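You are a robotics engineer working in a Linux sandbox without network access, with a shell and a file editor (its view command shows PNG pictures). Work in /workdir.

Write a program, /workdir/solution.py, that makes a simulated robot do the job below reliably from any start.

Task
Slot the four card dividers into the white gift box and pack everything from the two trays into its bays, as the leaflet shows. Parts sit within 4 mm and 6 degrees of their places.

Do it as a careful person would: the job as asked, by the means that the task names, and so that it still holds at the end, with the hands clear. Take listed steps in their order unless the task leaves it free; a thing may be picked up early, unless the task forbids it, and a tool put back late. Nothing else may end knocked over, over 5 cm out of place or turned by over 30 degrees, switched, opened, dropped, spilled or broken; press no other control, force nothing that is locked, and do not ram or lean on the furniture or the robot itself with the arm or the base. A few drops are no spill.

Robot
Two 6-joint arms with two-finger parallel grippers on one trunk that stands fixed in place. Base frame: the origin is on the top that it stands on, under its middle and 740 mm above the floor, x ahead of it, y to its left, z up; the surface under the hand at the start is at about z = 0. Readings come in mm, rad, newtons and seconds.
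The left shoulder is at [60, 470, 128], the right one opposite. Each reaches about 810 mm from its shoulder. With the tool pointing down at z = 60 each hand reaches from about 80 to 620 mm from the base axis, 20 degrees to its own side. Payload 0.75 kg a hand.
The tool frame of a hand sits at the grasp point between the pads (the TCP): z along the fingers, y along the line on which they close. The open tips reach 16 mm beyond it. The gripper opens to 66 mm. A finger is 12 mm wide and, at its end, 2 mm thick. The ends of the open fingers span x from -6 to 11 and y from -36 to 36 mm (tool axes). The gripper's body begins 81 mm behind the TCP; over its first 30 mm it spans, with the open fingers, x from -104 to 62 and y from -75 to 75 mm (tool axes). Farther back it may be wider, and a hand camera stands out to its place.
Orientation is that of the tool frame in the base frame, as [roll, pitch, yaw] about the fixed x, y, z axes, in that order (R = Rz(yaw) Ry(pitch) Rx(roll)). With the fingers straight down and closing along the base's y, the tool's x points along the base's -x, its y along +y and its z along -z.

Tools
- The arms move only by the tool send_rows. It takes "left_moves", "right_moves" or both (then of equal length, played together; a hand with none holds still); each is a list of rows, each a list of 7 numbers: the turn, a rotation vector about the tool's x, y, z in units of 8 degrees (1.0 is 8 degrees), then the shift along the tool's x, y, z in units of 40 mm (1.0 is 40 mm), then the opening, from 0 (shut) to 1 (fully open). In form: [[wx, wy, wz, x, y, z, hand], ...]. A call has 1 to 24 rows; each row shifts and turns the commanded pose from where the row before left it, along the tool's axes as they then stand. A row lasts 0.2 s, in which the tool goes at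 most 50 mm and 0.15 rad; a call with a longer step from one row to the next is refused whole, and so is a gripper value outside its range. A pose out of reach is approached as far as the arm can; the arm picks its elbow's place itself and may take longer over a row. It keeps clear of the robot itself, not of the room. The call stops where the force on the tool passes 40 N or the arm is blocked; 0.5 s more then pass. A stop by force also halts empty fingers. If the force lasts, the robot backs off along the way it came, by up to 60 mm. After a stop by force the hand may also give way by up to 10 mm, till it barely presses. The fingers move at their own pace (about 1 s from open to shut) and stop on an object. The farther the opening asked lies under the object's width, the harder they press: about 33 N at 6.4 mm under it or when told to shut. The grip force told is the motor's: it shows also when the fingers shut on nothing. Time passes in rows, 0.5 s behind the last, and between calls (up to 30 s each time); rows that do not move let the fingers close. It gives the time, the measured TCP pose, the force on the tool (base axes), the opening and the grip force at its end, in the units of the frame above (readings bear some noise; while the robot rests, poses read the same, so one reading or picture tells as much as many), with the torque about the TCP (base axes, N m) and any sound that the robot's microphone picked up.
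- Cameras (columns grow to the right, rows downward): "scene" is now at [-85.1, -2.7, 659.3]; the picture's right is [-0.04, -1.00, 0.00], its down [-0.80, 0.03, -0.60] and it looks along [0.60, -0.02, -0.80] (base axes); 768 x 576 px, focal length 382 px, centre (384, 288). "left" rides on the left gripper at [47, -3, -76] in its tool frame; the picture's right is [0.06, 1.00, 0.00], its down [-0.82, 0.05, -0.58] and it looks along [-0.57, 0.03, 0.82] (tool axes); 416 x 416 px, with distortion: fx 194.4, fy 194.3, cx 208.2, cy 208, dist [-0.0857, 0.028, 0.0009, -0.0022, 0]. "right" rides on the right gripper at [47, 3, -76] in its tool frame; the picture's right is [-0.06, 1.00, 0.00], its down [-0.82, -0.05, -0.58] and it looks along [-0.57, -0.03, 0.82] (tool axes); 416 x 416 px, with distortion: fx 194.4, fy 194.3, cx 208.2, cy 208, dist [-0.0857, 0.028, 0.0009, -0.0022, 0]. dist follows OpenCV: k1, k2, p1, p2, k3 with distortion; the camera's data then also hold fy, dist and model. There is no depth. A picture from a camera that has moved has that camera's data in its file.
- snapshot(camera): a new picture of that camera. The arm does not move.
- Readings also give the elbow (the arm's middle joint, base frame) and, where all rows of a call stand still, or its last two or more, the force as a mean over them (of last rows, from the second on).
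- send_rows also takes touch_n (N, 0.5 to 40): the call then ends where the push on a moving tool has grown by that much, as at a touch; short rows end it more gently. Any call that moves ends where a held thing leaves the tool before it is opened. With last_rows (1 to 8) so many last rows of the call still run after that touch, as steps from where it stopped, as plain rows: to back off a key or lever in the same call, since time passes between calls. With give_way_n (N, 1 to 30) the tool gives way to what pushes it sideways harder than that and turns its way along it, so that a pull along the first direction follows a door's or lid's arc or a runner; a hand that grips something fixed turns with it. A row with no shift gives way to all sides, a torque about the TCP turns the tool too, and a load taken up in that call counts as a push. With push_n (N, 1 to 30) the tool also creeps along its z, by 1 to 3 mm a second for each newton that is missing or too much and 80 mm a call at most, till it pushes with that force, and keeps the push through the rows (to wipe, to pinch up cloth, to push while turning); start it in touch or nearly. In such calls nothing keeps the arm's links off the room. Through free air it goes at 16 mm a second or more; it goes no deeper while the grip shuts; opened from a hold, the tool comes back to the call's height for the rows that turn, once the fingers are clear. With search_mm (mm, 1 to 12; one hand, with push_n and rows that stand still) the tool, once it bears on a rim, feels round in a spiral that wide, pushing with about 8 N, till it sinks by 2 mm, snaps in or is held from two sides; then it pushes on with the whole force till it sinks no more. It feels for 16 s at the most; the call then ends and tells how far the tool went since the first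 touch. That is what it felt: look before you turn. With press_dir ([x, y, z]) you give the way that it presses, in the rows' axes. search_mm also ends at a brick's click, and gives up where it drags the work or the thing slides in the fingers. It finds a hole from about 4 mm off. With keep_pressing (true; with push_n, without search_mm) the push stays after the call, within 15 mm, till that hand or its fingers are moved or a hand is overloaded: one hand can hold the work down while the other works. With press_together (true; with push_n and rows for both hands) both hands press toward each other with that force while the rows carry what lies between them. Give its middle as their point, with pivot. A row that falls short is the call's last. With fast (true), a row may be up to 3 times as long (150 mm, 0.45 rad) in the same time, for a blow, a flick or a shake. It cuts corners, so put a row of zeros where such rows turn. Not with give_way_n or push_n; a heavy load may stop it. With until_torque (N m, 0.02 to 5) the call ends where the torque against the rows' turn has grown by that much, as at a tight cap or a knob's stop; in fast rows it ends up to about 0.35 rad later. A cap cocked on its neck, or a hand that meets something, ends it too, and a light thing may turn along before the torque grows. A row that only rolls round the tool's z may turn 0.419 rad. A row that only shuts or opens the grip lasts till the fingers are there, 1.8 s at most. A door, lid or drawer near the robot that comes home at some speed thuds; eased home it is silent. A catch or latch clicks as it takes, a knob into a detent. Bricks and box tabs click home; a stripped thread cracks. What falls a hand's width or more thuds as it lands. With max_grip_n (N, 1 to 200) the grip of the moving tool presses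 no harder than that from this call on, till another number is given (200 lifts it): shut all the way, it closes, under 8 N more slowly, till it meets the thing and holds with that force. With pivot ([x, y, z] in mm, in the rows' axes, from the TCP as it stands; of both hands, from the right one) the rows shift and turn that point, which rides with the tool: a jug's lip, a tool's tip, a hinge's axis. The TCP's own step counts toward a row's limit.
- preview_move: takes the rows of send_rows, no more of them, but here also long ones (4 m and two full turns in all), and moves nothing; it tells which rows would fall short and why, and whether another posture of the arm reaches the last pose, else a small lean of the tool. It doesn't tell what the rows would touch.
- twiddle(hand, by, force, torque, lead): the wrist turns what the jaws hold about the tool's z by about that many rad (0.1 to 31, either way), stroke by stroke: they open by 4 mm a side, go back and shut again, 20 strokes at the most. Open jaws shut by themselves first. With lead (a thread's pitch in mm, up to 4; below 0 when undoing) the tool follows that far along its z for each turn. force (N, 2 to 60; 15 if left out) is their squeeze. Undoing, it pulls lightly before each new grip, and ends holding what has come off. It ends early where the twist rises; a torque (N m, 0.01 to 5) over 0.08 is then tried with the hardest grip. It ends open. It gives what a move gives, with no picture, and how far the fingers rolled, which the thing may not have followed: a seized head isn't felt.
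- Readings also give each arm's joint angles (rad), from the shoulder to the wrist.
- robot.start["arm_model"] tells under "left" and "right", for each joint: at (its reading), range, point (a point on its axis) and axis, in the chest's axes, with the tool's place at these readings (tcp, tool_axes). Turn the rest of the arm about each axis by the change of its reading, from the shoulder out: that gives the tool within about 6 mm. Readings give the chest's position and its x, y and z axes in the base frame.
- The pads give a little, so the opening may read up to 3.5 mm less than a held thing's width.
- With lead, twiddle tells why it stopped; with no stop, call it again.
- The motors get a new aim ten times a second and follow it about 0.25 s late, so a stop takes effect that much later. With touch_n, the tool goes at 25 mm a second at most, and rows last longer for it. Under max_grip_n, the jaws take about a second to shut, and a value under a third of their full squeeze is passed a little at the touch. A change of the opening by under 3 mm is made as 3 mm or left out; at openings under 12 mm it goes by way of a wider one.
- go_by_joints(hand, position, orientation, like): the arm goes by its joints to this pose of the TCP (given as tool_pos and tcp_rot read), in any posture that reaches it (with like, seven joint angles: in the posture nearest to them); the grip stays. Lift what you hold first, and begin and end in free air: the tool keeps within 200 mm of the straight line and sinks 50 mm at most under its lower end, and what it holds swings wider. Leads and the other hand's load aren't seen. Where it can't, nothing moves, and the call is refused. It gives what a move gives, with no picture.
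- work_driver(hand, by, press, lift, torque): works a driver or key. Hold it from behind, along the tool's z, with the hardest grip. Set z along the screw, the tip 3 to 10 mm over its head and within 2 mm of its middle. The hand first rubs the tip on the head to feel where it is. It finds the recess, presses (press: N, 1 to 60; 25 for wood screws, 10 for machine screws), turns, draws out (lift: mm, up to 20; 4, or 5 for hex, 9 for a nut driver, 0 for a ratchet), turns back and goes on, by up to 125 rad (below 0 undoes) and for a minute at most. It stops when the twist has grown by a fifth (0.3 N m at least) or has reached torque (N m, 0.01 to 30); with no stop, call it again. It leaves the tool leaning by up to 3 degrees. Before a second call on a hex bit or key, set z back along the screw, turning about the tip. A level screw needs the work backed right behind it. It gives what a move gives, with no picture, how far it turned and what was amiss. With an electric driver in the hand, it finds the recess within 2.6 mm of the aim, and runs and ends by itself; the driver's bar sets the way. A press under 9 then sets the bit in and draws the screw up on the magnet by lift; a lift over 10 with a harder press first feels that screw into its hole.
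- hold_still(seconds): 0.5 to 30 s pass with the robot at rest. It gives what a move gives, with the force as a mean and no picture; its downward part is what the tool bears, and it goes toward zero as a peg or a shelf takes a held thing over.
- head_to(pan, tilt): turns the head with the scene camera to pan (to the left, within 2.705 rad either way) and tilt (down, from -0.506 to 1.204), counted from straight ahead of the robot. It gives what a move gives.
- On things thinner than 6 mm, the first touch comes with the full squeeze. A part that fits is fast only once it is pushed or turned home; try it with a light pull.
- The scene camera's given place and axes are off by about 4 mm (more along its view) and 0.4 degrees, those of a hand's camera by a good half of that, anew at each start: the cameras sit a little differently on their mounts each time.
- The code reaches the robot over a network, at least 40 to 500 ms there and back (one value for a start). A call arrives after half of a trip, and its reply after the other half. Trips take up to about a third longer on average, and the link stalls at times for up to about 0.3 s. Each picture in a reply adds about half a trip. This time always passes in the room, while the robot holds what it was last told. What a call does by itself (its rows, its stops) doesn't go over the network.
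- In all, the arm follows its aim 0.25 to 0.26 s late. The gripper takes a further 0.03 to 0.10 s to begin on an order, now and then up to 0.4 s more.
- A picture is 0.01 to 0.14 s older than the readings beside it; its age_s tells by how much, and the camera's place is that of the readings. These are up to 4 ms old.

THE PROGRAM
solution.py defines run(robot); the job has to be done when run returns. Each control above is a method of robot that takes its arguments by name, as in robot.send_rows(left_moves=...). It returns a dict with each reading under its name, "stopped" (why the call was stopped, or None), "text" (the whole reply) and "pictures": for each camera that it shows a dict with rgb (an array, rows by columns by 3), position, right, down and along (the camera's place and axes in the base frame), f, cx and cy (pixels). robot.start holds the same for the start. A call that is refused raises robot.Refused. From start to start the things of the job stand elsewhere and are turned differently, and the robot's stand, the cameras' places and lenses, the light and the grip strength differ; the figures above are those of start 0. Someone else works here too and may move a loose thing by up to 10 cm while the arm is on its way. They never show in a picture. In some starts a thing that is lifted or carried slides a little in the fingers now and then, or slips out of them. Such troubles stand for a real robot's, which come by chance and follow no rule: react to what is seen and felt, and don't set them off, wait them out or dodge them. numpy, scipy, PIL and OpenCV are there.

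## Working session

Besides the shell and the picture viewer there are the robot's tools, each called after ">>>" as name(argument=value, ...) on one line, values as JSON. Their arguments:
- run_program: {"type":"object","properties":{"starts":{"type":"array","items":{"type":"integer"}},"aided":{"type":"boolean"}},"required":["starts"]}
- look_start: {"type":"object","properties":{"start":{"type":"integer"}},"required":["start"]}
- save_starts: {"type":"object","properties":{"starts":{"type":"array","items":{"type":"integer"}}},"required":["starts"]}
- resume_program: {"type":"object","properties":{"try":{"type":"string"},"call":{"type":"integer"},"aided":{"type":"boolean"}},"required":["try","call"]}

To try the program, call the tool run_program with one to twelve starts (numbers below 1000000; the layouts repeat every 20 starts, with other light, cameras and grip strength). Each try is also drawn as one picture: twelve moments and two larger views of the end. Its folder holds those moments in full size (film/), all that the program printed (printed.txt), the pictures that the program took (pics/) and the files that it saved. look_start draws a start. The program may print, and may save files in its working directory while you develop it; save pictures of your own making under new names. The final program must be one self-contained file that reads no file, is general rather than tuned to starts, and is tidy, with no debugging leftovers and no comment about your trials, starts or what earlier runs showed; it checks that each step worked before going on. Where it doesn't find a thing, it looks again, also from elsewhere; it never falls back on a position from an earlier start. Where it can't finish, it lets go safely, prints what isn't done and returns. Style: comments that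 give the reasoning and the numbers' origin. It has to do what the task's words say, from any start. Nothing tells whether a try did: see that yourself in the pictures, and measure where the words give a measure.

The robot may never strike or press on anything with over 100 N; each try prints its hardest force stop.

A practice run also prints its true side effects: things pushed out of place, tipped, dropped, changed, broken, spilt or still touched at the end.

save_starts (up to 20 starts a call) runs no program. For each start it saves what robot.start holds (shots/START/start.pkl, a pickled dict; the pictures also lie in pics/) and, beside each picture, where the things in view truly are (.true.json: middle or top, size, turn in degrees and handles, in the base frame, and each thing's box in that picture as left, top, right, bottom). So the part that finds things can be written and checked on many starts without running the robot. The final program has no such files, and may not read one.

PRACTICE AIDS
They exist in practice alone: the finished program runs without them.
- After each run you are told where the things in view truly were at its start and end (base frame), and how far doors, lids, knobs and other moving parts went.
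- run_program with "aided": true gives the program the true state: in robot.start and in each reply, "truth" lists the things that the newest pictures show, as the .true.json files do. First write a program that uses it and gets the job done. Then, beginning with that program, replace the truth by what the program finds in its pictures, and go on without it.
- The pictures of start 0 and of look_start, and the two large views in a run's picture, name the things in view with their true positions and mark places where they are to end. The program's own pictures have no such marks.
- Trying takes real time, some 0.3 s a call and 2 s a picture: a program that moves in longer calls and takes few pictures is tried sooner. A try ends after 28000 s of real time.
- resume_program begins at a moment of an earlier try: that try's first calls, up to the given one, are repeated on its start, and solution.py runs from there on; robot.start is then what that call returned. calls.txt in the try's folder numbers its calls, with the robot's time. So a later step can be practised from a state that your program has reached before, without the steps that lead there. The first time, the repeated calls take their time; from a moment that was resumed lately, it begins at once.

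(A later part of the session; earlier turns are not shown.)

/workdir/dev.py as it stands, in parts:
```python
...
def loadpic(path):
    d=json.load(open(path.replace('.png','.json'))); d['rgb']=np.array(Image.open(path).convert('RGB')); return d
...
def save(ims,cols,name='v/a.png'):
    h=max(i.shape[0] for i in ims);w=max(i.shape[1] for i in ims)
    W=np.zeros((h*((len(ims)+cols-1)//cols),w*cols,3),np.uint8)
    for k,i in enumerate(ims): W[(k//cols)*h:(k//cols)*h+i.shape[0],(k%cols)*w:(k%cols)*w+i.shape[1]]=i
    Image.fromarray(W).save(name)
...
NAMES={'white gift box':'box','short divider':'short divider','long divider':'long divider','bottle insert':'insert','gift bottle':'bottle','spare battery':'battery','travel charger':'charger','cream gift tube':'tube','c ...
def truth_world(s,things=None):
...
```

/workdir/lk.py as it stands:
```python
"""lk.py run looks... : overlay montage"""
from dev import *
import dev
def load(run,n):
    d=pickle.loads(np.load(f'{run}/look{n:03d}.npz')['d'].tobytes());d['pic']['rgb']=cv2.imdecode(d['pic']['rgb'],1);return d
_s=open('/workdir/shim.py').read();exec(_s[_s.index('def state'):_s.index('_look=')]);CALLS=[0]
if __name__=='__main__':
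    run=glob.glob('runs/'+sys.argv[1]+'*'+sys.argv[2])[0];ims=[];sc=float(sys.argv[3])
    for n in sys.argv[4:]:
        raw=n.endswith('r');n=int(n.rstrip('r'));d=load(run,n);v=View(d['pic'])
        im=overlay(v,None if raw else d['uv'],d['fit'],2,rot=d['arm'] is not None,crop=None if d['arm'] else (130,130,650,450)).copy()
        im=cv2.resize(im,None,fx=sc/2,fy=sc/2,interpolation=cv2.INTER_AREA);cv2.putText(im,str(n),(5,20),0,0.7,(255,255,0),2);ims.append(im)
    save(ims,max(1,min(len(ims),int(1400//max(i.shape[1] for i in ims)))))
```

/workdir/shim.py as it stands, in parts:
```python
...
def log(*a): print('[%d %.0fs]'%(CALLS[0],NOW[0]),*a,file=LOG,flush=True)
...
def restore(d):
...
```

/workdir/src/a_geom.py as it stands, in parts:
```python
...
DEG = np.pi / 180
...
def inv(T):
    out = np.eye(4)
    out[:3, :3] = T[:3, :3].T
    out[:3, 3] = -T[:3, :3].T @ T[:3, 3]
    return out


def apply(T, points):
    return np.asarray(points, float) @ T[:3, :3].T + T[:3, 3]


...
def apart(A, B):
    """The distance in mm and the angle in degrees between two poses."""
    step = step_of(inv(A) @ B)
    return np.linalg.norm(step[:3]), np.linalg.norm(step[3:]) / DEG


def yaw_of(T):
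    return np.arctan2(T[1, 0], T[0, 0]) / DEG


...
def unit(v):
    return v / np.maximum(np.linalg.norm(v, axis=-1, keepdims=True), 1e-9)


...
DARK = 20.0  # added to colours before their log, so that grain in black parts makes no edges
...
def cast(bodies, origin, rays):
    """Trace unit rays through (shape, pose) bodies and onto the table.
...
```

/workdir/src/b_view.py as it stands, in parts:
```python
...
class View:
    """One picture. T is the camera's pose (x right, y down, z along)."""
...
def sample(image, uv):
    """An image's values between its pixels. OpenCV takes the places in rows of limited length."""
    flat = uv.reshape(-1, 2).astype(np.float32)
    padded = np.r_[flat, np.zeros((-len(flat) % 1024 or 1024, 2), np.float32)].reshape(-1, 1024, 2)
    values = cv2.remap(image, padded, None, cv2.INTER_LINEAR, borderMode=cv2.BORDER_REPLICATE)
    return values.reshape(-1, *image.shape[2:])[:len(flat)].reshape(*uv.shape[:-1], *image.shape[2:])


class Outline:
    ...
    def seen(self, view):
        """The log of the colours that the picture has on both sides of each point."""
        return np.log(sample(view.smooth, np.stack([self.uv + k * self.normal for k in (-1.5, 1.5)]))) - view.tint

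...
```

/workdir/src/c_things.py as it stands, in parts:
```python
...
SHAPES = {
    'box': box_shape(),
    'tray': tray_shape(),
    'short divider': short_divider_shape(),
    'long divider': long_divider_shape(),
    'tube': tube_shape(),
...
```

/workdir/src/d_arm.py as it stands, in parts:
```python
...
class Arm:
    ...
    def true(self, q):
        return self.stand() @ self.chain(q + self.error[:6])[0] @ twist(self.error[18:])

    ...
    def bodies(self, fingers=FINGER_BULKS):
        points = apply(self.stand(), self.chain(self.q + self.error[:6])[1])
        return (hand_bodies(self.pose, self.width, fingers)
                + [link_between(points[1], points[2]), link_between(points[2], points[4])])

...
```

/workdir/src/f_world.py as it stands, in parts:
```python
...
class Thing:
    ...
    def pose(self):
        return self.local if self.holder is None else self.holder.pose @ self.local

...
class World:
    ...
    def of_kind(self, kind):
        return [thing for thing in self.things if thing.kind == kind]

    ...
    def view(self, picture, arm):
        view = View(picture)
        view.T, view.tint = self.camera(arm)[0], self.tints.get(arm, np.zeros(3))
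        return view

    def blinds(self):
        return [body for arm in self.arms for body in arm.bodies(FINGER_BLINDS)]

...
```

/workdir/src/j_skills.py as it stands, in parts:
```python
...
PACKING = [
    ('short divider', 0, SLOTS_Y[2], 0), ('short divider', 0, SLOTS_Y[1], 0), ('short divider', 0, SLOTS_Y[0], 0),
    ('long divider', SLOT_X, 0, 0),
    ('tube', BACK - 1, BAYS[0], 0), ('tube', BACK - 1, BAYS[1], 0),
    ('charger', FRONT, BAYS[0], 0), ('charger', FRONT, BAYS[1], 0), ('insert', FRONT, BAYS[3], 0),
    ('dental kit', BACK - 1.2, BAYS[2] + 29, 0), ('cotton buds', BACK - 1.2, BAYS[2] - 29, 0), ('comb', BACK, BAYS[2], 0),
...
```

View /workdir/v/a.png

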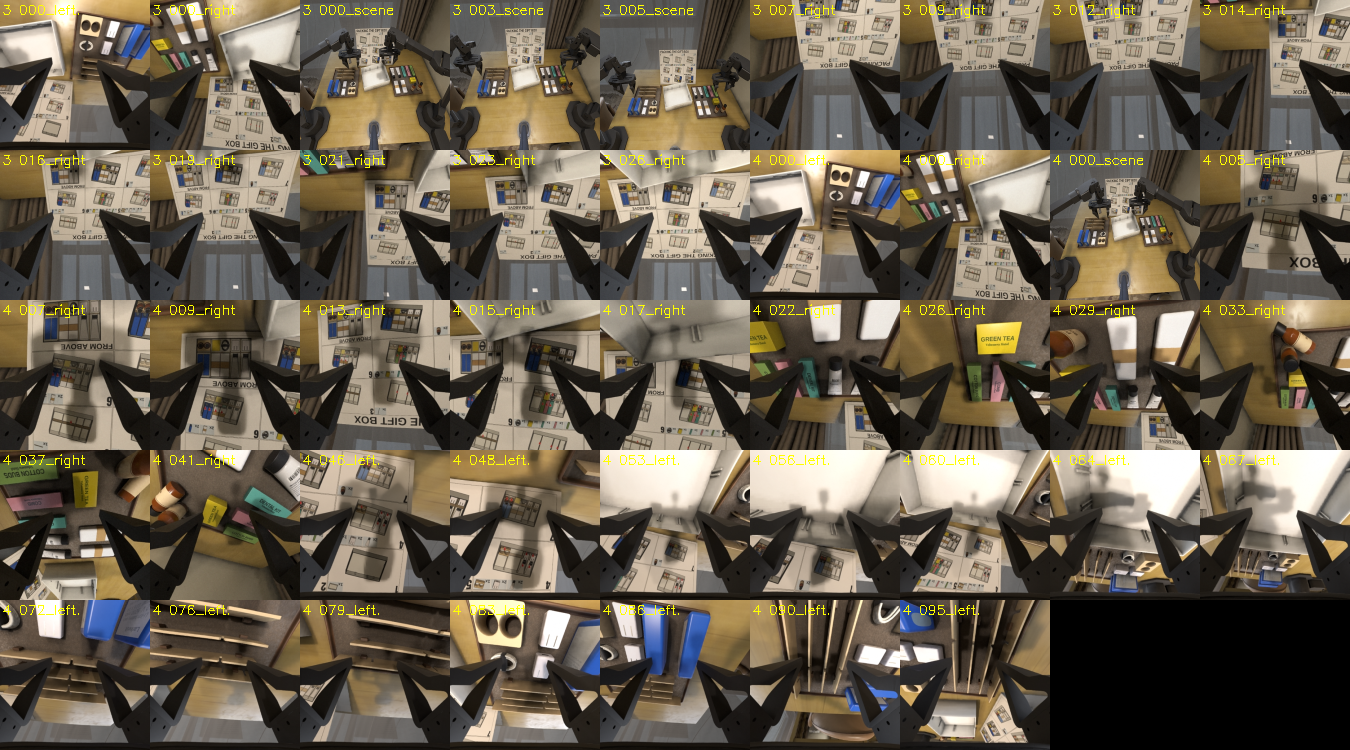

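```bash
cd /workdir && rm -f v/a.png && cat > t21.py <<'EOF'
from lk import *
def und(path,crop,sc):
    d=loadpic(path);v=View(d)
    K=np.array([[v.f[0],0,v.centre[0]],[0,v.f[1],v.centre[1]],[0,0,1]])
    im=cv2.undistort(v.rgb,K,v.dist)[::-1,::-1]
    im=im[crop[1]:crop[3],crop[0]:crop[2]].astype(float)
    im=(np.clip(im/np.percentile(im,98),0,1)**0.6*255).astype(np.uint8)
    return cv2.resize(im,None,fx=sc,fy=sc,interpolation=cv2.INTER_CUBIC)
ims=[und('runs/004_start0/pics/009_right.png',(70,190,300,370),3),und('runs/003_start0/pics/026_right.png',(190,230,420,370),3),und('runs/004_start0/pics/015_right.png',(100,150,330,340),3)]
fs=sorted(glob.glob('runs/015_start2/look*.npz'));d=load('runs/015_start2',len(fs)-1);w=restore(d['after']);v=View(d['pic']);v.T=w.head
ims.append(cv2.resize(v.rgb[225:345,305:470],None,fx=4.2,fy=4.2,interpolation=cv2.INTER_CUBIC))
save(ims,2)
EOF
python3 t21.py
```

```text
(no output)
```

View /workdir/v/a.png

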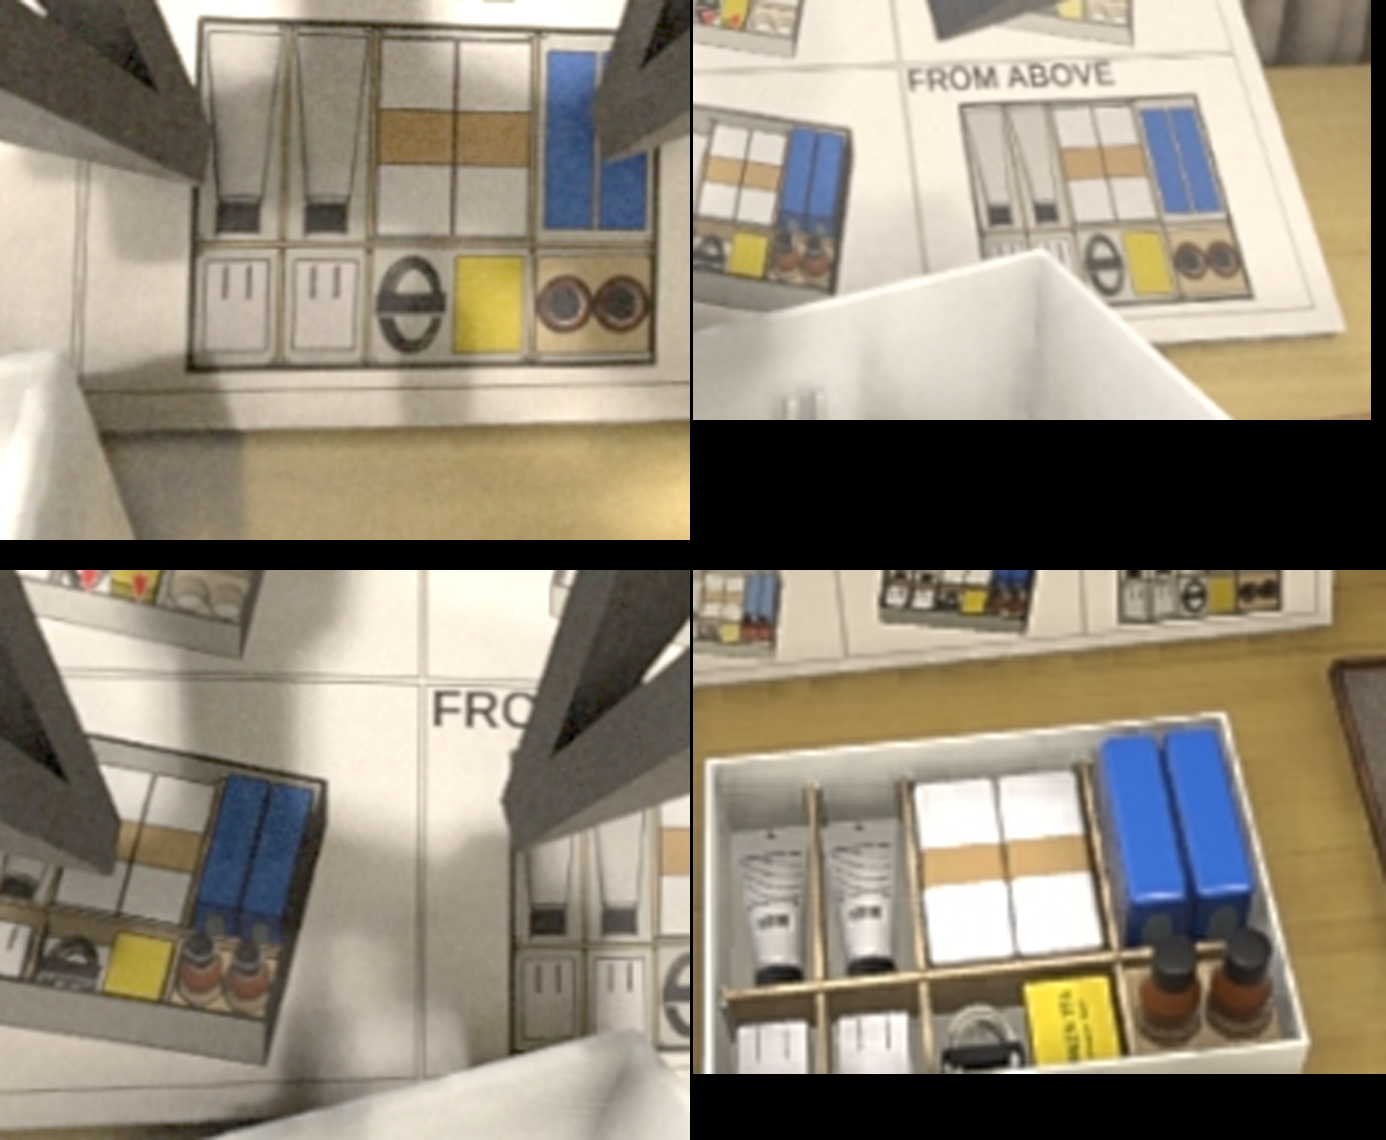

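```bash
cd /workdir && rm -f v/a.png && cat > t21.py <<'EOF'
from lk import *
def und(path):
    d=loadpic(path);v=View(d)
    K=np.array([[v.f[0],0,v.centre[0]],[0,v.f[1],v.centre[1]],[0,0,1]])
    big=cv2.resize(v.rgb,None,fx=3,fy=3,interpolation=cv2.INTER_CUBIC);K3=K*3;K3[2,2]=1;K3[:2,2]+=1
    im=cv2.undistort(big,K3,v.dist)[::-1,::-1].astype(float)
    return im
S=3.2
def rect(path,quad):
    im=und(path)
    dst=np.float32([[20,20],[20+259*S,20],[20+259*S,20+190*S],[20,20+190*S]])
    H=cv2.getPerspectiveTransform(np.float32(quad),dst)
    o=cv2.warpPerspective(im,H,(int(259*S+40),int(190*S+40)),flags=cv2.INTER_CUBIC)
    return (np.clip(o/np.percentile(o,98),0,1)**0.6*255).astype(np.uint8)
o=rect('runs/004_start0/pics/009_right.png',np.array([[198,17],[663,19],[656,365],[189,369]])+[210,570])
def px(p): return (int(round((20+(129.5-p[1])*S)*16)),int(round((20+(95-p[0])*S)*16)))
for kind,x,y,z in PACKING:
    if kind in('dental kit','comb','cotton buds'): continue
    pts=apply(pose(x,y,0),SHAPES[kind].corners)[:,:2];h=ConvexHull(pts)
    cv2.polylines(o,[np.array([px(p) for p in pts[h.vertices]])],True,(255,0,0),1,cv2.LINE_AA,4)
save([o],1)
EOF
python3 t21.py
```

```text
(no output)
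```

View /workdir/v/a.png

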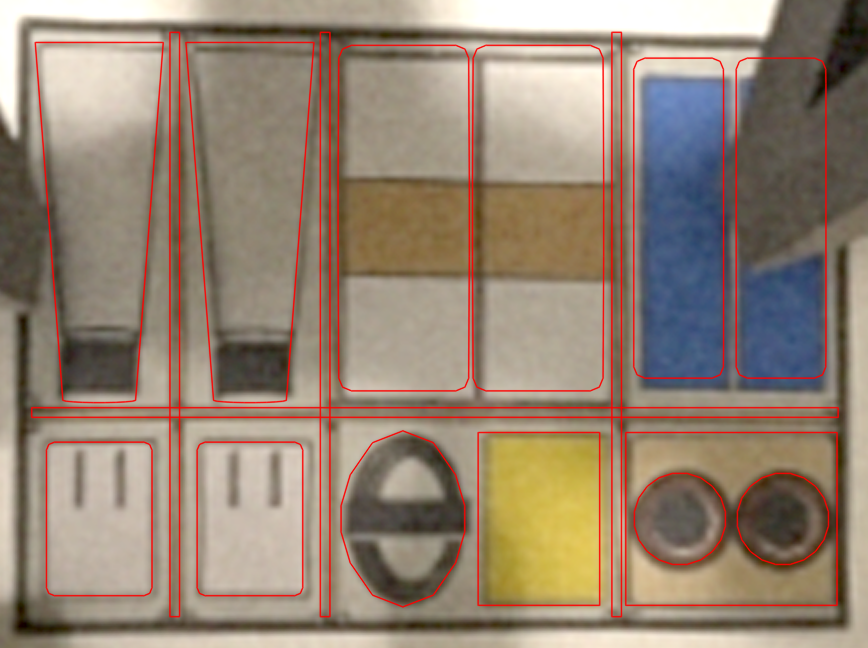

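```bash
cd /workdir && rm -f v/a.png && cat > t21.py <<'EOF'
from lk import *
def und(path):
    d=loadpic(path);v=View(d)
    K=np.array([[v.f[0],0,v.centre[0]],[0,v.f[1],v.centre[1]],[0,0,1]])
    big=cv2.resize(v.rgb,None,fx=3,fy=3,interpolation=cv2.INTER_CUBIC);K3=K*3;K3[2,2]=1;K3[:2,2]+=1
    return cv2.undistort(big,K3,v.dist)[::-1,::-1].astype(np.float32)
S=2.5;M=30
dst=np.float32([[M,M],[M+256.5*S,M],[M+256.5*S,M+187.5*S],[M,M+187.5*S]])
size=(int(256.5*S+2*M),int(187.5*S+2*M))
def rect(path,quad,spans):
    im=und(path);H=cv2.getPerspectiveTransform(np.float32(quad),dst)
    for it in range(4):
        o=cv2.warpPerspective(im,H,size,flags=cv2.INTER_CUBIC);g=cv2.GaussianBlur(o.mean(2),(0,0),1.5);L=[]
        r=20 if it==0 else 6
        for k in range(4):
            a,b=dst[k],dst[(k+1)%4];n=unit(np.array([-(b-a)[1],(b-a)[0]]));P=[]
            for t in np.linspace(*spans[k],30):
                p=a+t*(b-a);offs=np.arange(-r,r if it else 8,0.25);pr=sample(g,p+offs[:,None]*n);P.append(p+offs[pr.argmin()]*n)
            vx,vy,x,y=cv2.fitLine(np.float32(P),cv2.DIST_HUBER,0,0.01,0.01).ravel();L.append(np.cross([x,y,1],[x+vx,y+vy,1]))
        q=np.array([np.cross(L[k-1],L[k]) for k in range(4)]);q=q[:,:2]/q[:,2:]
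        H=cv2.getPerspectiveTransform(np.float32(q),dst)@H
    o=cv2.warpPerspective(im,H,size,flags=cv2.INTER_CUBIC)
    o=(np.clip(o/np.percentile(o,98),0,1)**0.6*255).astype(np.uint8)
    def px(p): return (int(round((M+(128.25-p[1])*S)*16)),int(round((M+(93.75-p[0])*S)*16)))
    for kind,x,y,z in PACKING:
        if kind in('dental kit','comb','cotton buds'): continue
        pts=apply(pose(x,y,0),SHAPES[kind].corners)[:,:2];h=ConvexHull(pts)
        cv2.polylines(o,[np.array([px(p) for p in pts[h.vertices]])],True,(255,0,0),1,cv2.LINE_AA,4)
    return o
a=rect('runs/004_start0/pics/009_right.png',np.array([[199,18],[663,37],[654,363],[190,367]])+[210,570],[(0.05,0.8),(0.55,0.95),(0.05,0.95),(0.05,0.45)])
b=rect('runs/003_start0/pics/026_right.png',np.array([[961-693,105],[1193-693,95],[1252-693,297],[992-693,310]])+[570,690],[(0.05,0.95),(0.05,0.95),(0.05,0.55),(0.35,0.95)])
save([a,b],2)
EOF
python3 t21.py
```

```text
(no output)
```

View /workdir/v/a.png

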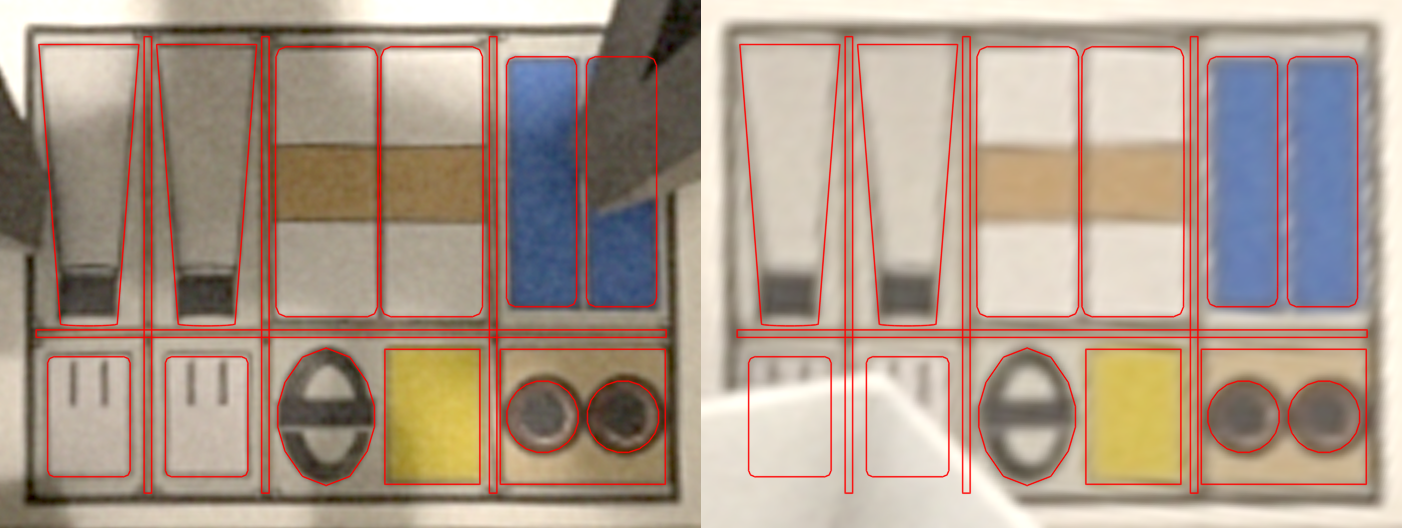

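```bash
cd /workdir && python3 - <<'EOF'
import json
for t in json.load(open('shots/2/pics/000_scene.true.json'))['things']: print({k:v for k,v in t.items() if k!='box'})
EOF
cat runs/015_start2/printed.txt | head -20; ls runs/015_start2 | grep -v "look\|cp"; head -c 600 runs/015_start2/calls.txt; ls runs/015_start2/pics | tail -5
```

```text
{'name': 'white gift box', 'centre': [323.0, -42.0, 31.0], 'size': [259.0, 190.0, 62.0], 'yaw': -90.0, 'tilt': 0, 'foot_top_z': [0.0, 62.0]}
{'name': 'short divider', 'centre': [433.0, 265.0, 22.0], 'size': [183.0, 3.0, 36.0], 'yaw': -87.0, 'tilt': 0, 'foot_top_z': [4.0, 40.0]}
{'name': 'short divider', 'centre': [401.0, 263.0, 22.0], 'size': [183.0, 3.0, 36.0], 'yaw': -87.0, 'tilt': 0, 'foot_top_z': [4.0, 40.0]}
{'name': 'short divider', 'centre': [369.0, 261.0, 22.0], 'size': [183.0, 3.0, 36.0], 'yaw': -87.0, 'tilt': 0, 'foot_top_z': [4.0, 40.0]}
{'name': 'long divider', 'centre': [465.0, 266.0, 22.0], 'size': [252.0, 3.0, 36.0], 'yaw': -87.0, 'tilt': 2, 'foot_top_z': [4.0, 40.0]}
{'name': 'bottle insert', 'centre': [255.0, 168.0, 19.0], 'size': [66.0, 54.0, 30.0], 'yaw': -87.0, 'tilt': 0, 'foot_top_z': [4.0, 34.0]}
{'name': 'gift bottle', 'centre': [252.0, -422.0, 46.0], 'size': [29.0, 29.0, 84.0], 'yaw': -91.0, 'tilt': 0, 'foot_top_z': [4.0, 88.0]}
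{'name': 'gift bottle', 'centre': [251.0, -482.0, 46.0], 'size': [29.0, 29.0, 84.0], 'yaw': -91.0, 'tilt': 0, 'foot_top_z': [4.0, 88.0]}
{'name': 'spare battery', 'centre': [272.0, 365.0, 36.0], 'size': [28.0, 100.0, 64.0], 'yaw': -87.0, 'tilt': 0, 'foot_top_z': [4.0, 68.0]}
{'name': 'travel charger', 'centre': [313.0, 251.0, 16.0], 'size': [33.0, 48.0, 24.0], 'yaw': -87.0, 'tilt': 0, 'foot_top_z': [4.0, 28.0]}
{'name': 'cream gift tube', 'centre': [425.0, -272.0, 18.0], 'size': [39.0, 112.0, 28.0], 'yaw': -91.0, 'tilt': 2, 'foot_top_z': [2.0, 34.0]}
{'name': 'spare battery', 'centre': [275.0, 307.0, 36.0], 'size': [28.0, 100.0, 64.0], 'yaw': -87.0, 'tilt': 0, 'foot_top_z': [4.0, 68.0]}
{'name': 'travel charger', 'centre': [249.0, 248.0, 16.0], 'size': [33.0, 48.0, 24.0], 'yaw': -87.0, 'tilt': 0, 'foot_top_z': [4.0, 28.0]}
{'name': 'cream gift tube', 'centre': [424.0, -336.0, 18.0], 'size': [39.0, 112.0, 28.0], 'yaw': -91.0, 'tilt': 2, 'foot_top_z': [2.0, 34.0]}
{'name': 'coiled cable', 'centre': [321.0, 171.0, 13.0], 'size': [38.0, 54.0, 18.0], 'yaw': 3.0, 'tilt': 0, 'foot_top_z': [4.0, 22.0]}
{'name': 'tea carton', 'centre': [323.0, -453.0, 19.0], 'size': [38.0, 54.0, 30.0], 'yaw': -1.0, 'tilt': 0, 'foot_top_z': [4.0, 34.0]}
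calls.txt
film
film.png
log.txt
pics
printed.txt
solution.py
1 0.9 s go_by_joints
2 4.6 s send_rows
3 5.6 s go_by_joints
4 9.3 s send_rows
5 9.5 s snapshot
6 18.3 s send_rows
7 18.6 s snapshot
8 22.3 s send_rows
9 22.5 s snapshot
10 27.9 s send_rows
11 28.1 s snapshot
12 31.4 s send_rows
13 31.6 s snapshot
14 35.0 s send_rows
15 35.3 s snapshot
16 38.5 s send_rows
17 38.7 s snapshot
18 43.5 s send_rows
19 46.5 s send_rows
20 46.7 s snapshot
21 50.3 s send_rows
22 50.5 s snapshot
23 55.7 s send_rows
24 55.9 s snapshot
25 59.4 s send_rows
26 59.6 s snapshot
27 63.0 s send_rows
28 63.2 s snapshot
29 66.4 s send_rows
30 66.6 s snapshot
31 71.1 s send_rows
3861_right.png
862_left.json
862_left.png
865_scene.json
865_scene.png
```

```bash
cd /workdir && cat > t22.py <<'EOF'
from lk import *
import collections
E=collections.defaultdict(list)
for run in sorted(glob.glob('runs/01[45]_*')):
    s=int(run.split('start')[1]);w=restore(pickle.load(open(run+'/cp00.pkl','rb')))
    tr=[(k,T) for k,T in truth_world(s%20)]
    P=[];Q=[];K=[]
    for k,T in tr:
        if k not in NAMES.values(): continue
        t=min(w.of_kind(k),key=lambda t:apart(t.pose,T)[0]);P.append(t.pose[:2,3]);Q.append(T[:2,3]);K.append((k,t,T))
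    P=np.array(P);Q=np.array(Q);g=np.array([k!='tube' for k,_,_ in K])
    M=cv2.estimateAffinePartial2D(P[g].astype(np.float32),Q[g].astype(np.float32),ransacReprojThreshold=5)[0]
    print(run,'scale',np.hypot(*M[0,:2]),'rot',np.arctan2(M[1,0],M[0,0])/DEG)
    for (k,t,T),p,q in zip(K,P,Q): E[k].append([*(M@np.r_[p,1]-q),(yaw_of(t.pose)-yaw_of(T)+90)%180-90,t.pose[2,3]])
for k,v in E.items(): print(k,np.mean(v,0),np.std(v,0))
EOF
python3 t22.py
```

```text
runs/014_start2 scale 0.9963990996990967 rot -0.29237454634024107
runs/014_start5 scale 0.9976658244135662 rot 0.06511864732847576
runs/014_start7 scale 0.9967118888114445 rot -0.5501970891765475
runs/015_start2 scale 0.9962912477540817 rot -0.2892860974159396
runs/015_start5 scale 0.9974561653758882 rot 0.07127456558522158
box [-0.21  0.01  0.1  -0.19] [0.37 0.18 0.44 0.14]
short divider [-0.18  0.03  0.08  4.  ] [0.15 0.53 0.14 0.03]
long divider [ 0.59 -0.16  0.12  4.19] [0.38 0.28 0.14 0.03]
insert [ 0.15 -0.19  0.19  4.1 ] [0.16 0.1  0.13 0.12]
bottle [-0.04 -0.2   5.81  4.12] [0.24 0.18 4.57 0.06]
battery [-0.12 -0.11  0.08  4.  ] [0.23 0.38 0.16 0.08]
charger [0.19 0.02 0.36 4.06] [0.19 0.13 0.25 0.02]
tube [ 0.11  0.44 -0.1   3.48] [0.16 0.17 0.34 0.03]
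cable [-0.15  0.46 -0.13  4.29] [0.52 0.16 1.46 0.03]
tea [0.1  0.37 0.1  3.96] [0.23 0.42 0.36 0.01]
```

```bash
cd /workdir && rm -f v/a.png && awk '/CHECKPOINT 4/,/CHECKPOINT 6/' runs/015_start2/log.txt | grep "look\|==" | cut -c1-90 && python3 lk.py 015 start2 1.1 91 94 96 97 98 99
```

```text
[264 450s] ==  tube right to [125.   0.   0.] grip [-24.   0.  24.] [0. 0. 0.]
[267 460s] look 89 right n 513 fit 0.86 innov 1.5 0.34 
[269 462s] look 90 right n 422 fit 0.86 innov 0.5 0.08 
[278 480s] look 91 right n 379 fit 0.66 innov 1.0 0.32 short:0.36 short:0.39 tube:0.37
[280 483s] look 92 right n 373 fit 0.67 innov 0.3 0.09 short:0.47 tube:0.34
[287 495s] look 93 right n 815 fit 0.77 innov 1.2 0.31 
[287 495s] ==  tube left to [352.05  67.24   3.01] grip [-24.   0.  24.] [0. 0. 0.]
[290 505s] look 94 left n 811 fit 0.73 innov 1.0 0.28 short:0.37
[292 507s] look 95 left n 817 fit 0.65 innov 0.5 0.04 short:0.33 short:0.49
[301 524s] look 96 left n 989 fit 0.67 innov 0.7 0.19 tube:0.39
[304 529s] look 97 left n 959 fit 0.67 innov 0.5 0.07 tube:0.40
[311 540s] look 98 left n 1323 fit 0.68 innov 2.4 0.31 tube:0.43
[311 540s] ==  tube right to [352.29  21.2    2.93] grip [-26.23   0.    23.84] [ 0. -8.  
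[314 548s] look 99 right n 481 fit 0.90 innov 0.8 0.11 
[316 550s] look 100 right n 400 fit 0.89 innov 0.5 0.05 
[325 569s] look 101 right n 925 fit 0.66 innov 1.3 0.18 tube:0.28 tube:0.50
[329 575s] look 102 right n 682 fit 0.56 innov 0.7 0.16 box:0.42 tube:0.14 short:0.49
[336 587s] look 103 right n 1285 fit 0.69 innov 1.4 0.27 tray:0.41 tube:0.45 cable:0.44
```

View /workdir/v/a.png

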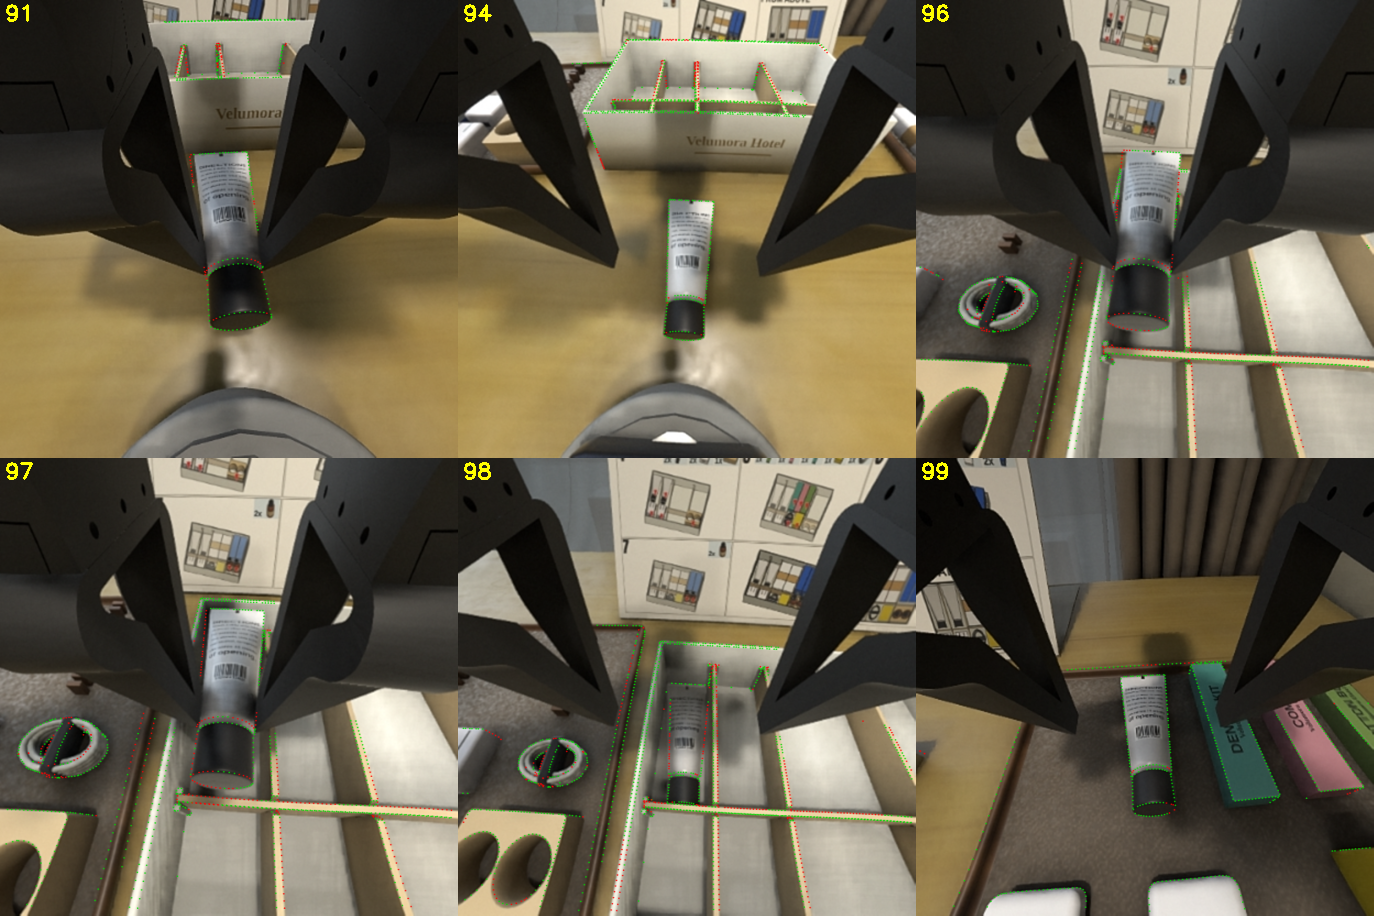

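```bash
cd /workdir && cat > t23.py <<'EOF'
from lk import *
import collections
def rays_of(v,step):
    h,w=v.rgb.shape[:2];uv=np.stack(np.meshgrid(np.arange(4,w-4,step),np.arange(4,h-4,step)),-1).reshape(-1,2).astype(np.float64)
    K=np.array([[v.f[0],0,v.centre[0]],[0,v.f[1],v.centre[1]],[0,0,1]])
    xy=cv2.undistortPoints(uv[:,None],K,v.dist)[:,0];return uv,unit(np.c_[xy,np.ones(len(xy))])@v.T[:3,:3].T
D=collections.defaultdict(list)
for run in sorted(glob.glob('runs/015_*')):
  N=len(glob.glob(run+'/look*.npz'))
  for n in range(3,N,3):
    d=load(run,n);a=d['after'];a['doubt']=d['before']['doubt'];w=restore(a);arm={x.side:x for x in w.arms}.get(d['arm'])
    v=w.view(d['pic'],arm);uv,r=rays_of(v,3);B=w.bodies()+w.blinds()
    dep,own,col=cast(B,v.T[:3,3],r);seen=np.log(sample(v.smooth,uv))-v.tint
    P=v.T[:3,3]+r*np.minimum(dep,1e4)[:,None];box=w.of_kind('box')[0]
    L=apply(inv(box.pose),P);inside=(np.abs(L[:,0])<93)&(np.abs(L[:,1])<127.5)
    key=np.c_[own,np.round(np.exp(col)-DARK),inside]
    for k in np.unique(key,axis=0):
        m=(key==k).all(1)
        if k[0]<0: m&=(np.abs(P[:,1])<450)&(P[:,0]>100)&(P[:,0]<430)
        if m.sum()<12 or k[0]>=len(w.things): continue
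        t=w.things[int(k[0])] if k[0]>=0 else None
        D[(t.kind if t else 'table',tuple(k[1:4].astype(int)),'hand' if t and isinstance(t.holder,Arm) else 'in' if k[4] else 'out')].append(np.median(seen[m],0))
for k in sorted(D):
    if len(D[k])>=12: print(k[0],list(map(int,k[1])),k[2],len(D[k]),(np.exp(np.median(D[k],0))-DARK).round().astype(int),'%.2f'%np.std(np.mean(D[k],1)))
EOF
time python3 t23.py > o0.txt; grep -v "^cable\|^bottle\|^tube\|^towel" o0.txt | awk '{printf "%s | ", $0; if (NR%2==0) print ""}' | head -70
```

```text
battery [36, 59, 116] out 30 [46 59 90] 0.21 | battery [43, 71, 138] out 24 [ 57  84 132] 0.16 | 
battery [54, 88, 170] out 19 [ 59  97 168] 0.10 | battery [54, 88, 171] in 14 [ 72 101 161] 0.17 | 
battery [55, 90, 175] in 29 [ 65  98 173] 0.16 | battery [55, 90, 175] out 24 [ 60 105 183] 0.16 | 
battery [99, 102, 102] out 33 [102 102  99] 0.18 | box [148, 148, 148] in 115 [190 182 167] 0.16 | 
box [148, 148, 148] out 52 [161 150 129] 0.22 | box [149, 149, 149] in 97 [145 136 119] 0.24 | 
box [149, 149, 149] out 13 [114 105  76] 0.26 | box [215, 215, 215] in 109 [216 207 190] 0.33 | 
box [225, 225, 225] in 99 [224 218 202] 0.11 | box [225, 225, 225] out 114 [241 232 213] 0.14 | 
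charger [148, 148, 148] out 20 [104  96  90] 0.21 | charger [149, 149, 149] out 19 [105  96  95] 0.16 | 
charger [178, 178, 178] out 16 [171 163 159] 0.10 | charger [219, 219, 219] in 25 [178 167 159] 0.30 | 
charger [219, 219, 219] out 18 [231 219 211] 0.09 | charger [220, 220, 220] in 12 [193 188 183] 0.17 | 
charger [225, 225, 225] in 49 [253 244 233] 0.20 | charger [225, 225, 225] out 31 [255 245 244] 0.11 | 
cotton buds [130, 165, 75] in 14 [117 137  82] 0.23 | dental kit [49, 99, 86] out 16 [56 80 73] 0.09 | 
dental kit [75, 150, 130] in 13 [106 165 149] 0.48 | dental kit [75, 150, 130] out 12 [109 157 140] 0.19 | 
insert [95, 75, 50] in 27 [118 103  86] 0.33 | insert [95, 75, 50] out 23 [75 62 43] 0.15 | 
insert [135, 116, 86] out 32 [95 77 55] 0.17 | insert [205, 175, 130] in 36 [201 175 134] 0.37 | 
insert [205, 175, 130] out 33 [233 207 153] 0.10 | long divider [125, 102, 73] in 13 [93 83 63] 0.34 | 
long divider [125, 102, 73] out 12 [107  90  65] 0.18 | long divider [126, 103, 73] in 17 [118 100  75] 0.16 | 
long divider [190, 155, 110] in 48 [219 194 153] 0.25 | short divider [125, 102, 73] hand 21 [154 136 111] 0.20 | 
short divider [125, 102, 73] in 120 [102  90  68] 0.24 | short divider [125, 102, 73] out 29 [97 83 62] 0.22 | 
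short divider [126, 103, 73] in 71 [116 100  75] 0.22 | short divider [190, 155, 110] hand 17 [168 148 120] 0.12 | 
short divider [190, 155, 110] in 175 [225 199 157] 0.21 | short divider [190, 155, 110] out 14 [179 159 123] 0.11 | 
table [165, 135, 70] out 113 [185 152  88] 0.17 | tea [125, 109, 23] in 13 [94 80 30] 0.19 | 
tea [190, 165, 35] in 25 [252 226  68] 0.26 | tray [56, 33, 23] out 107 [80 62 41] 0.23 | 
tray [67, 39, 28] out 69 [71 53 37] 0.26 | tray [67, 40, 28] out 32 [68 51 36] 0.20 | 
tray [75, 66, 60] out 136 [120 110  96] 0.21 | tray [83, 49, 34] out 89 [84 64 46] 0.20 | 
tray [85, 50, 35] out 92 [94 74 52] 0.16 | 
real	0m18.010s
user	0m22.023s
sys	0m0.524s
```

```bash
cd /workdir && cat t19.py && cat t20.py && grep "^cable\|^bottle\|^tube\|^towel\|^comb" o0.txt | awk '{printf "%s | ", $0; if (NR%2==0) print ""}' | head -24
```

```text
from dev import *
ims=[]
for f in sys.argv[1:]:
    d=pickle.load(open(f+'/park.pkl','rb'));s=int(f.split('start')[1])%20
    w=World(d['start']);t0=time.time()
    for a in w.arms: a.read(d['r'])
    find_furniture(w,d['pic']);find_kit(w,d['pic'],None,140,12)
    W=truth_world(s);out=[]
    for t in w.things:
        T=min((T for k,T in W if k==t.kind),key=lambda T:apart(T,t.pose)[0]);e=apart(T,t.pose)
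        out.append('%s %.2f/%.2f%s'%(t.kind[:4],getattr(t,'score',0),t.match,' BAD %.0f %.0f'%e if e[0]>14 or (e[1]>4 and t.kind!='bottle') else ''))
    print(s,'%.1fs'%(time.time()-t0),'missing',missing(w),' '.join(out))
    v=w.look(d['pic'],None);ims.append(overlay(v,v.outline,v.fit,2,crop=(100,190,680,400)))
save(ims[:3],1)
from dev import *
for s in map(int,sys.argv[1:]):
    st=pickle.load(open(f'shots/{s}/start.pkl','rb'));w=World(st)
    for k,T in truth_world(s): w.add(k,T)
    box=w.of_kind('box')[0];done=[];out=[];t0=time.time()
    for kind,x,y,z in PACKING:
        th=min((t for t in w.of_kind(kind) if t not in done),key=lambda t:apart(t.pose,box.pose)[0]);goal=box.pose@pose(x,y,FLOOR+z);o=kind[:4]
        for i in range(3):
            try: arm,G,T=route(w,th,goal)
            except Trouble as e: o+=' FAIL';th.local=goal;break
            e=Rotation.from_matrix((G@DOWN)[:3,:3]).as_euler('xyz',degrees=True)
            o+=' %s%d/%d'%(arm.side[0],round(e[1]),release_height(w,th,T@G));th.local=T
            if T is goal:break
        done.append(th);out.append(o)
    print(s,box.pose[:2,3],'%.0fs'%(time.time()-t0),'|'.join(out))
bottle [86, 49, 26] out 13 [89 50 27] 0.19 | bottle [104, 60, 32] out 12 [109  61  24] 0.14 | 
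bottle [135, 119, 99] out 24 [138 117  82] 0.12 | cable [19, 19, 19] out 13 [28 27 27] 0.24 | 
cable [28, 28, 28] in 15 [67 64 60] 0.19 | cable [28, 28, 28] out 17 [72 72 68] 0.18 | 
cable [135, 135, 132] in 14 [130 122 103] 0.28 | cable [135, 135, 132] out 18 [126 118 106] 0.21 | 
cable [136, 136, 132] out 13 [95 88 77] 0.15 | cable [199, 199, 194] in 12 [194 184 158] 0.16 | 
cable [199, 199, 194] out 14 [199 193 175] 0.13 | cable [200, 200, 195] in 12 [229 218 194] 0.19 | 
cable [200, 200, 195] out 20 [208 201 186] 0.11 | towel [132, 99, 59] out 17 [78 64 43] 0.12 | 
towel [148, 148, 148] out 15 [109 107 105] 0.25 | towel [149, 149, 149] out 20 [109 106 103] 0.16 | 
towel [178, 178, 178] in 22 [213 200 182] 0.15 | towel [178, 178, 178] out 32 [213 211 203] 0.11 | 
towel [195, 146, 88] in 20 [234 193 131] 0.10 | towel [195, 146, 88] out 19 [201 164 114] 0.16 | 
towel [200, 150, 90] in 40 [242 198 135] 0.09 | towel [200, 150, 90] out 23 [220 182 121] 0.16 | 
towel [219, 219, 219] in 37 [278 273 261] 0.12 | towel [219, 219, 219] out 30 [269 262 253] 0.13 | 
towel [225, 225, 225] in 43 [303 298 280] 0.11 | towel [225, 225, 225] out 35 [278 274 269] 0.15 | 
tube [19, 19, 19] out 16 [47 43 38] 0.23 | tube [24, 24, 24] in 17 [43 39 35] 0.13 | 
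tube [26, 26, 26] in 21 [60 59 56] 0.18 | tube [27, 27, 27] in 13 [81 76 73] 0.19 | 
tube [28, 28, 28] in 23 [75 74 70] 0.25 | tube [194, 194, 194] in 12 [171 166 155] 0.19 | 
tube [210, 210, 210] in 24 [198 186 168] 0.28 | tube [211, 211, 211] in 12 [197 191 184] 0.18 | 
tube [220, 220, 220] in 16 [276 273 260] 0.13 | tube [221, 221, 221] in 30 [234 230 215] 0.26 | 
tube [223, 223, 223] in 59 [210 202 186] 0.20 | 
```

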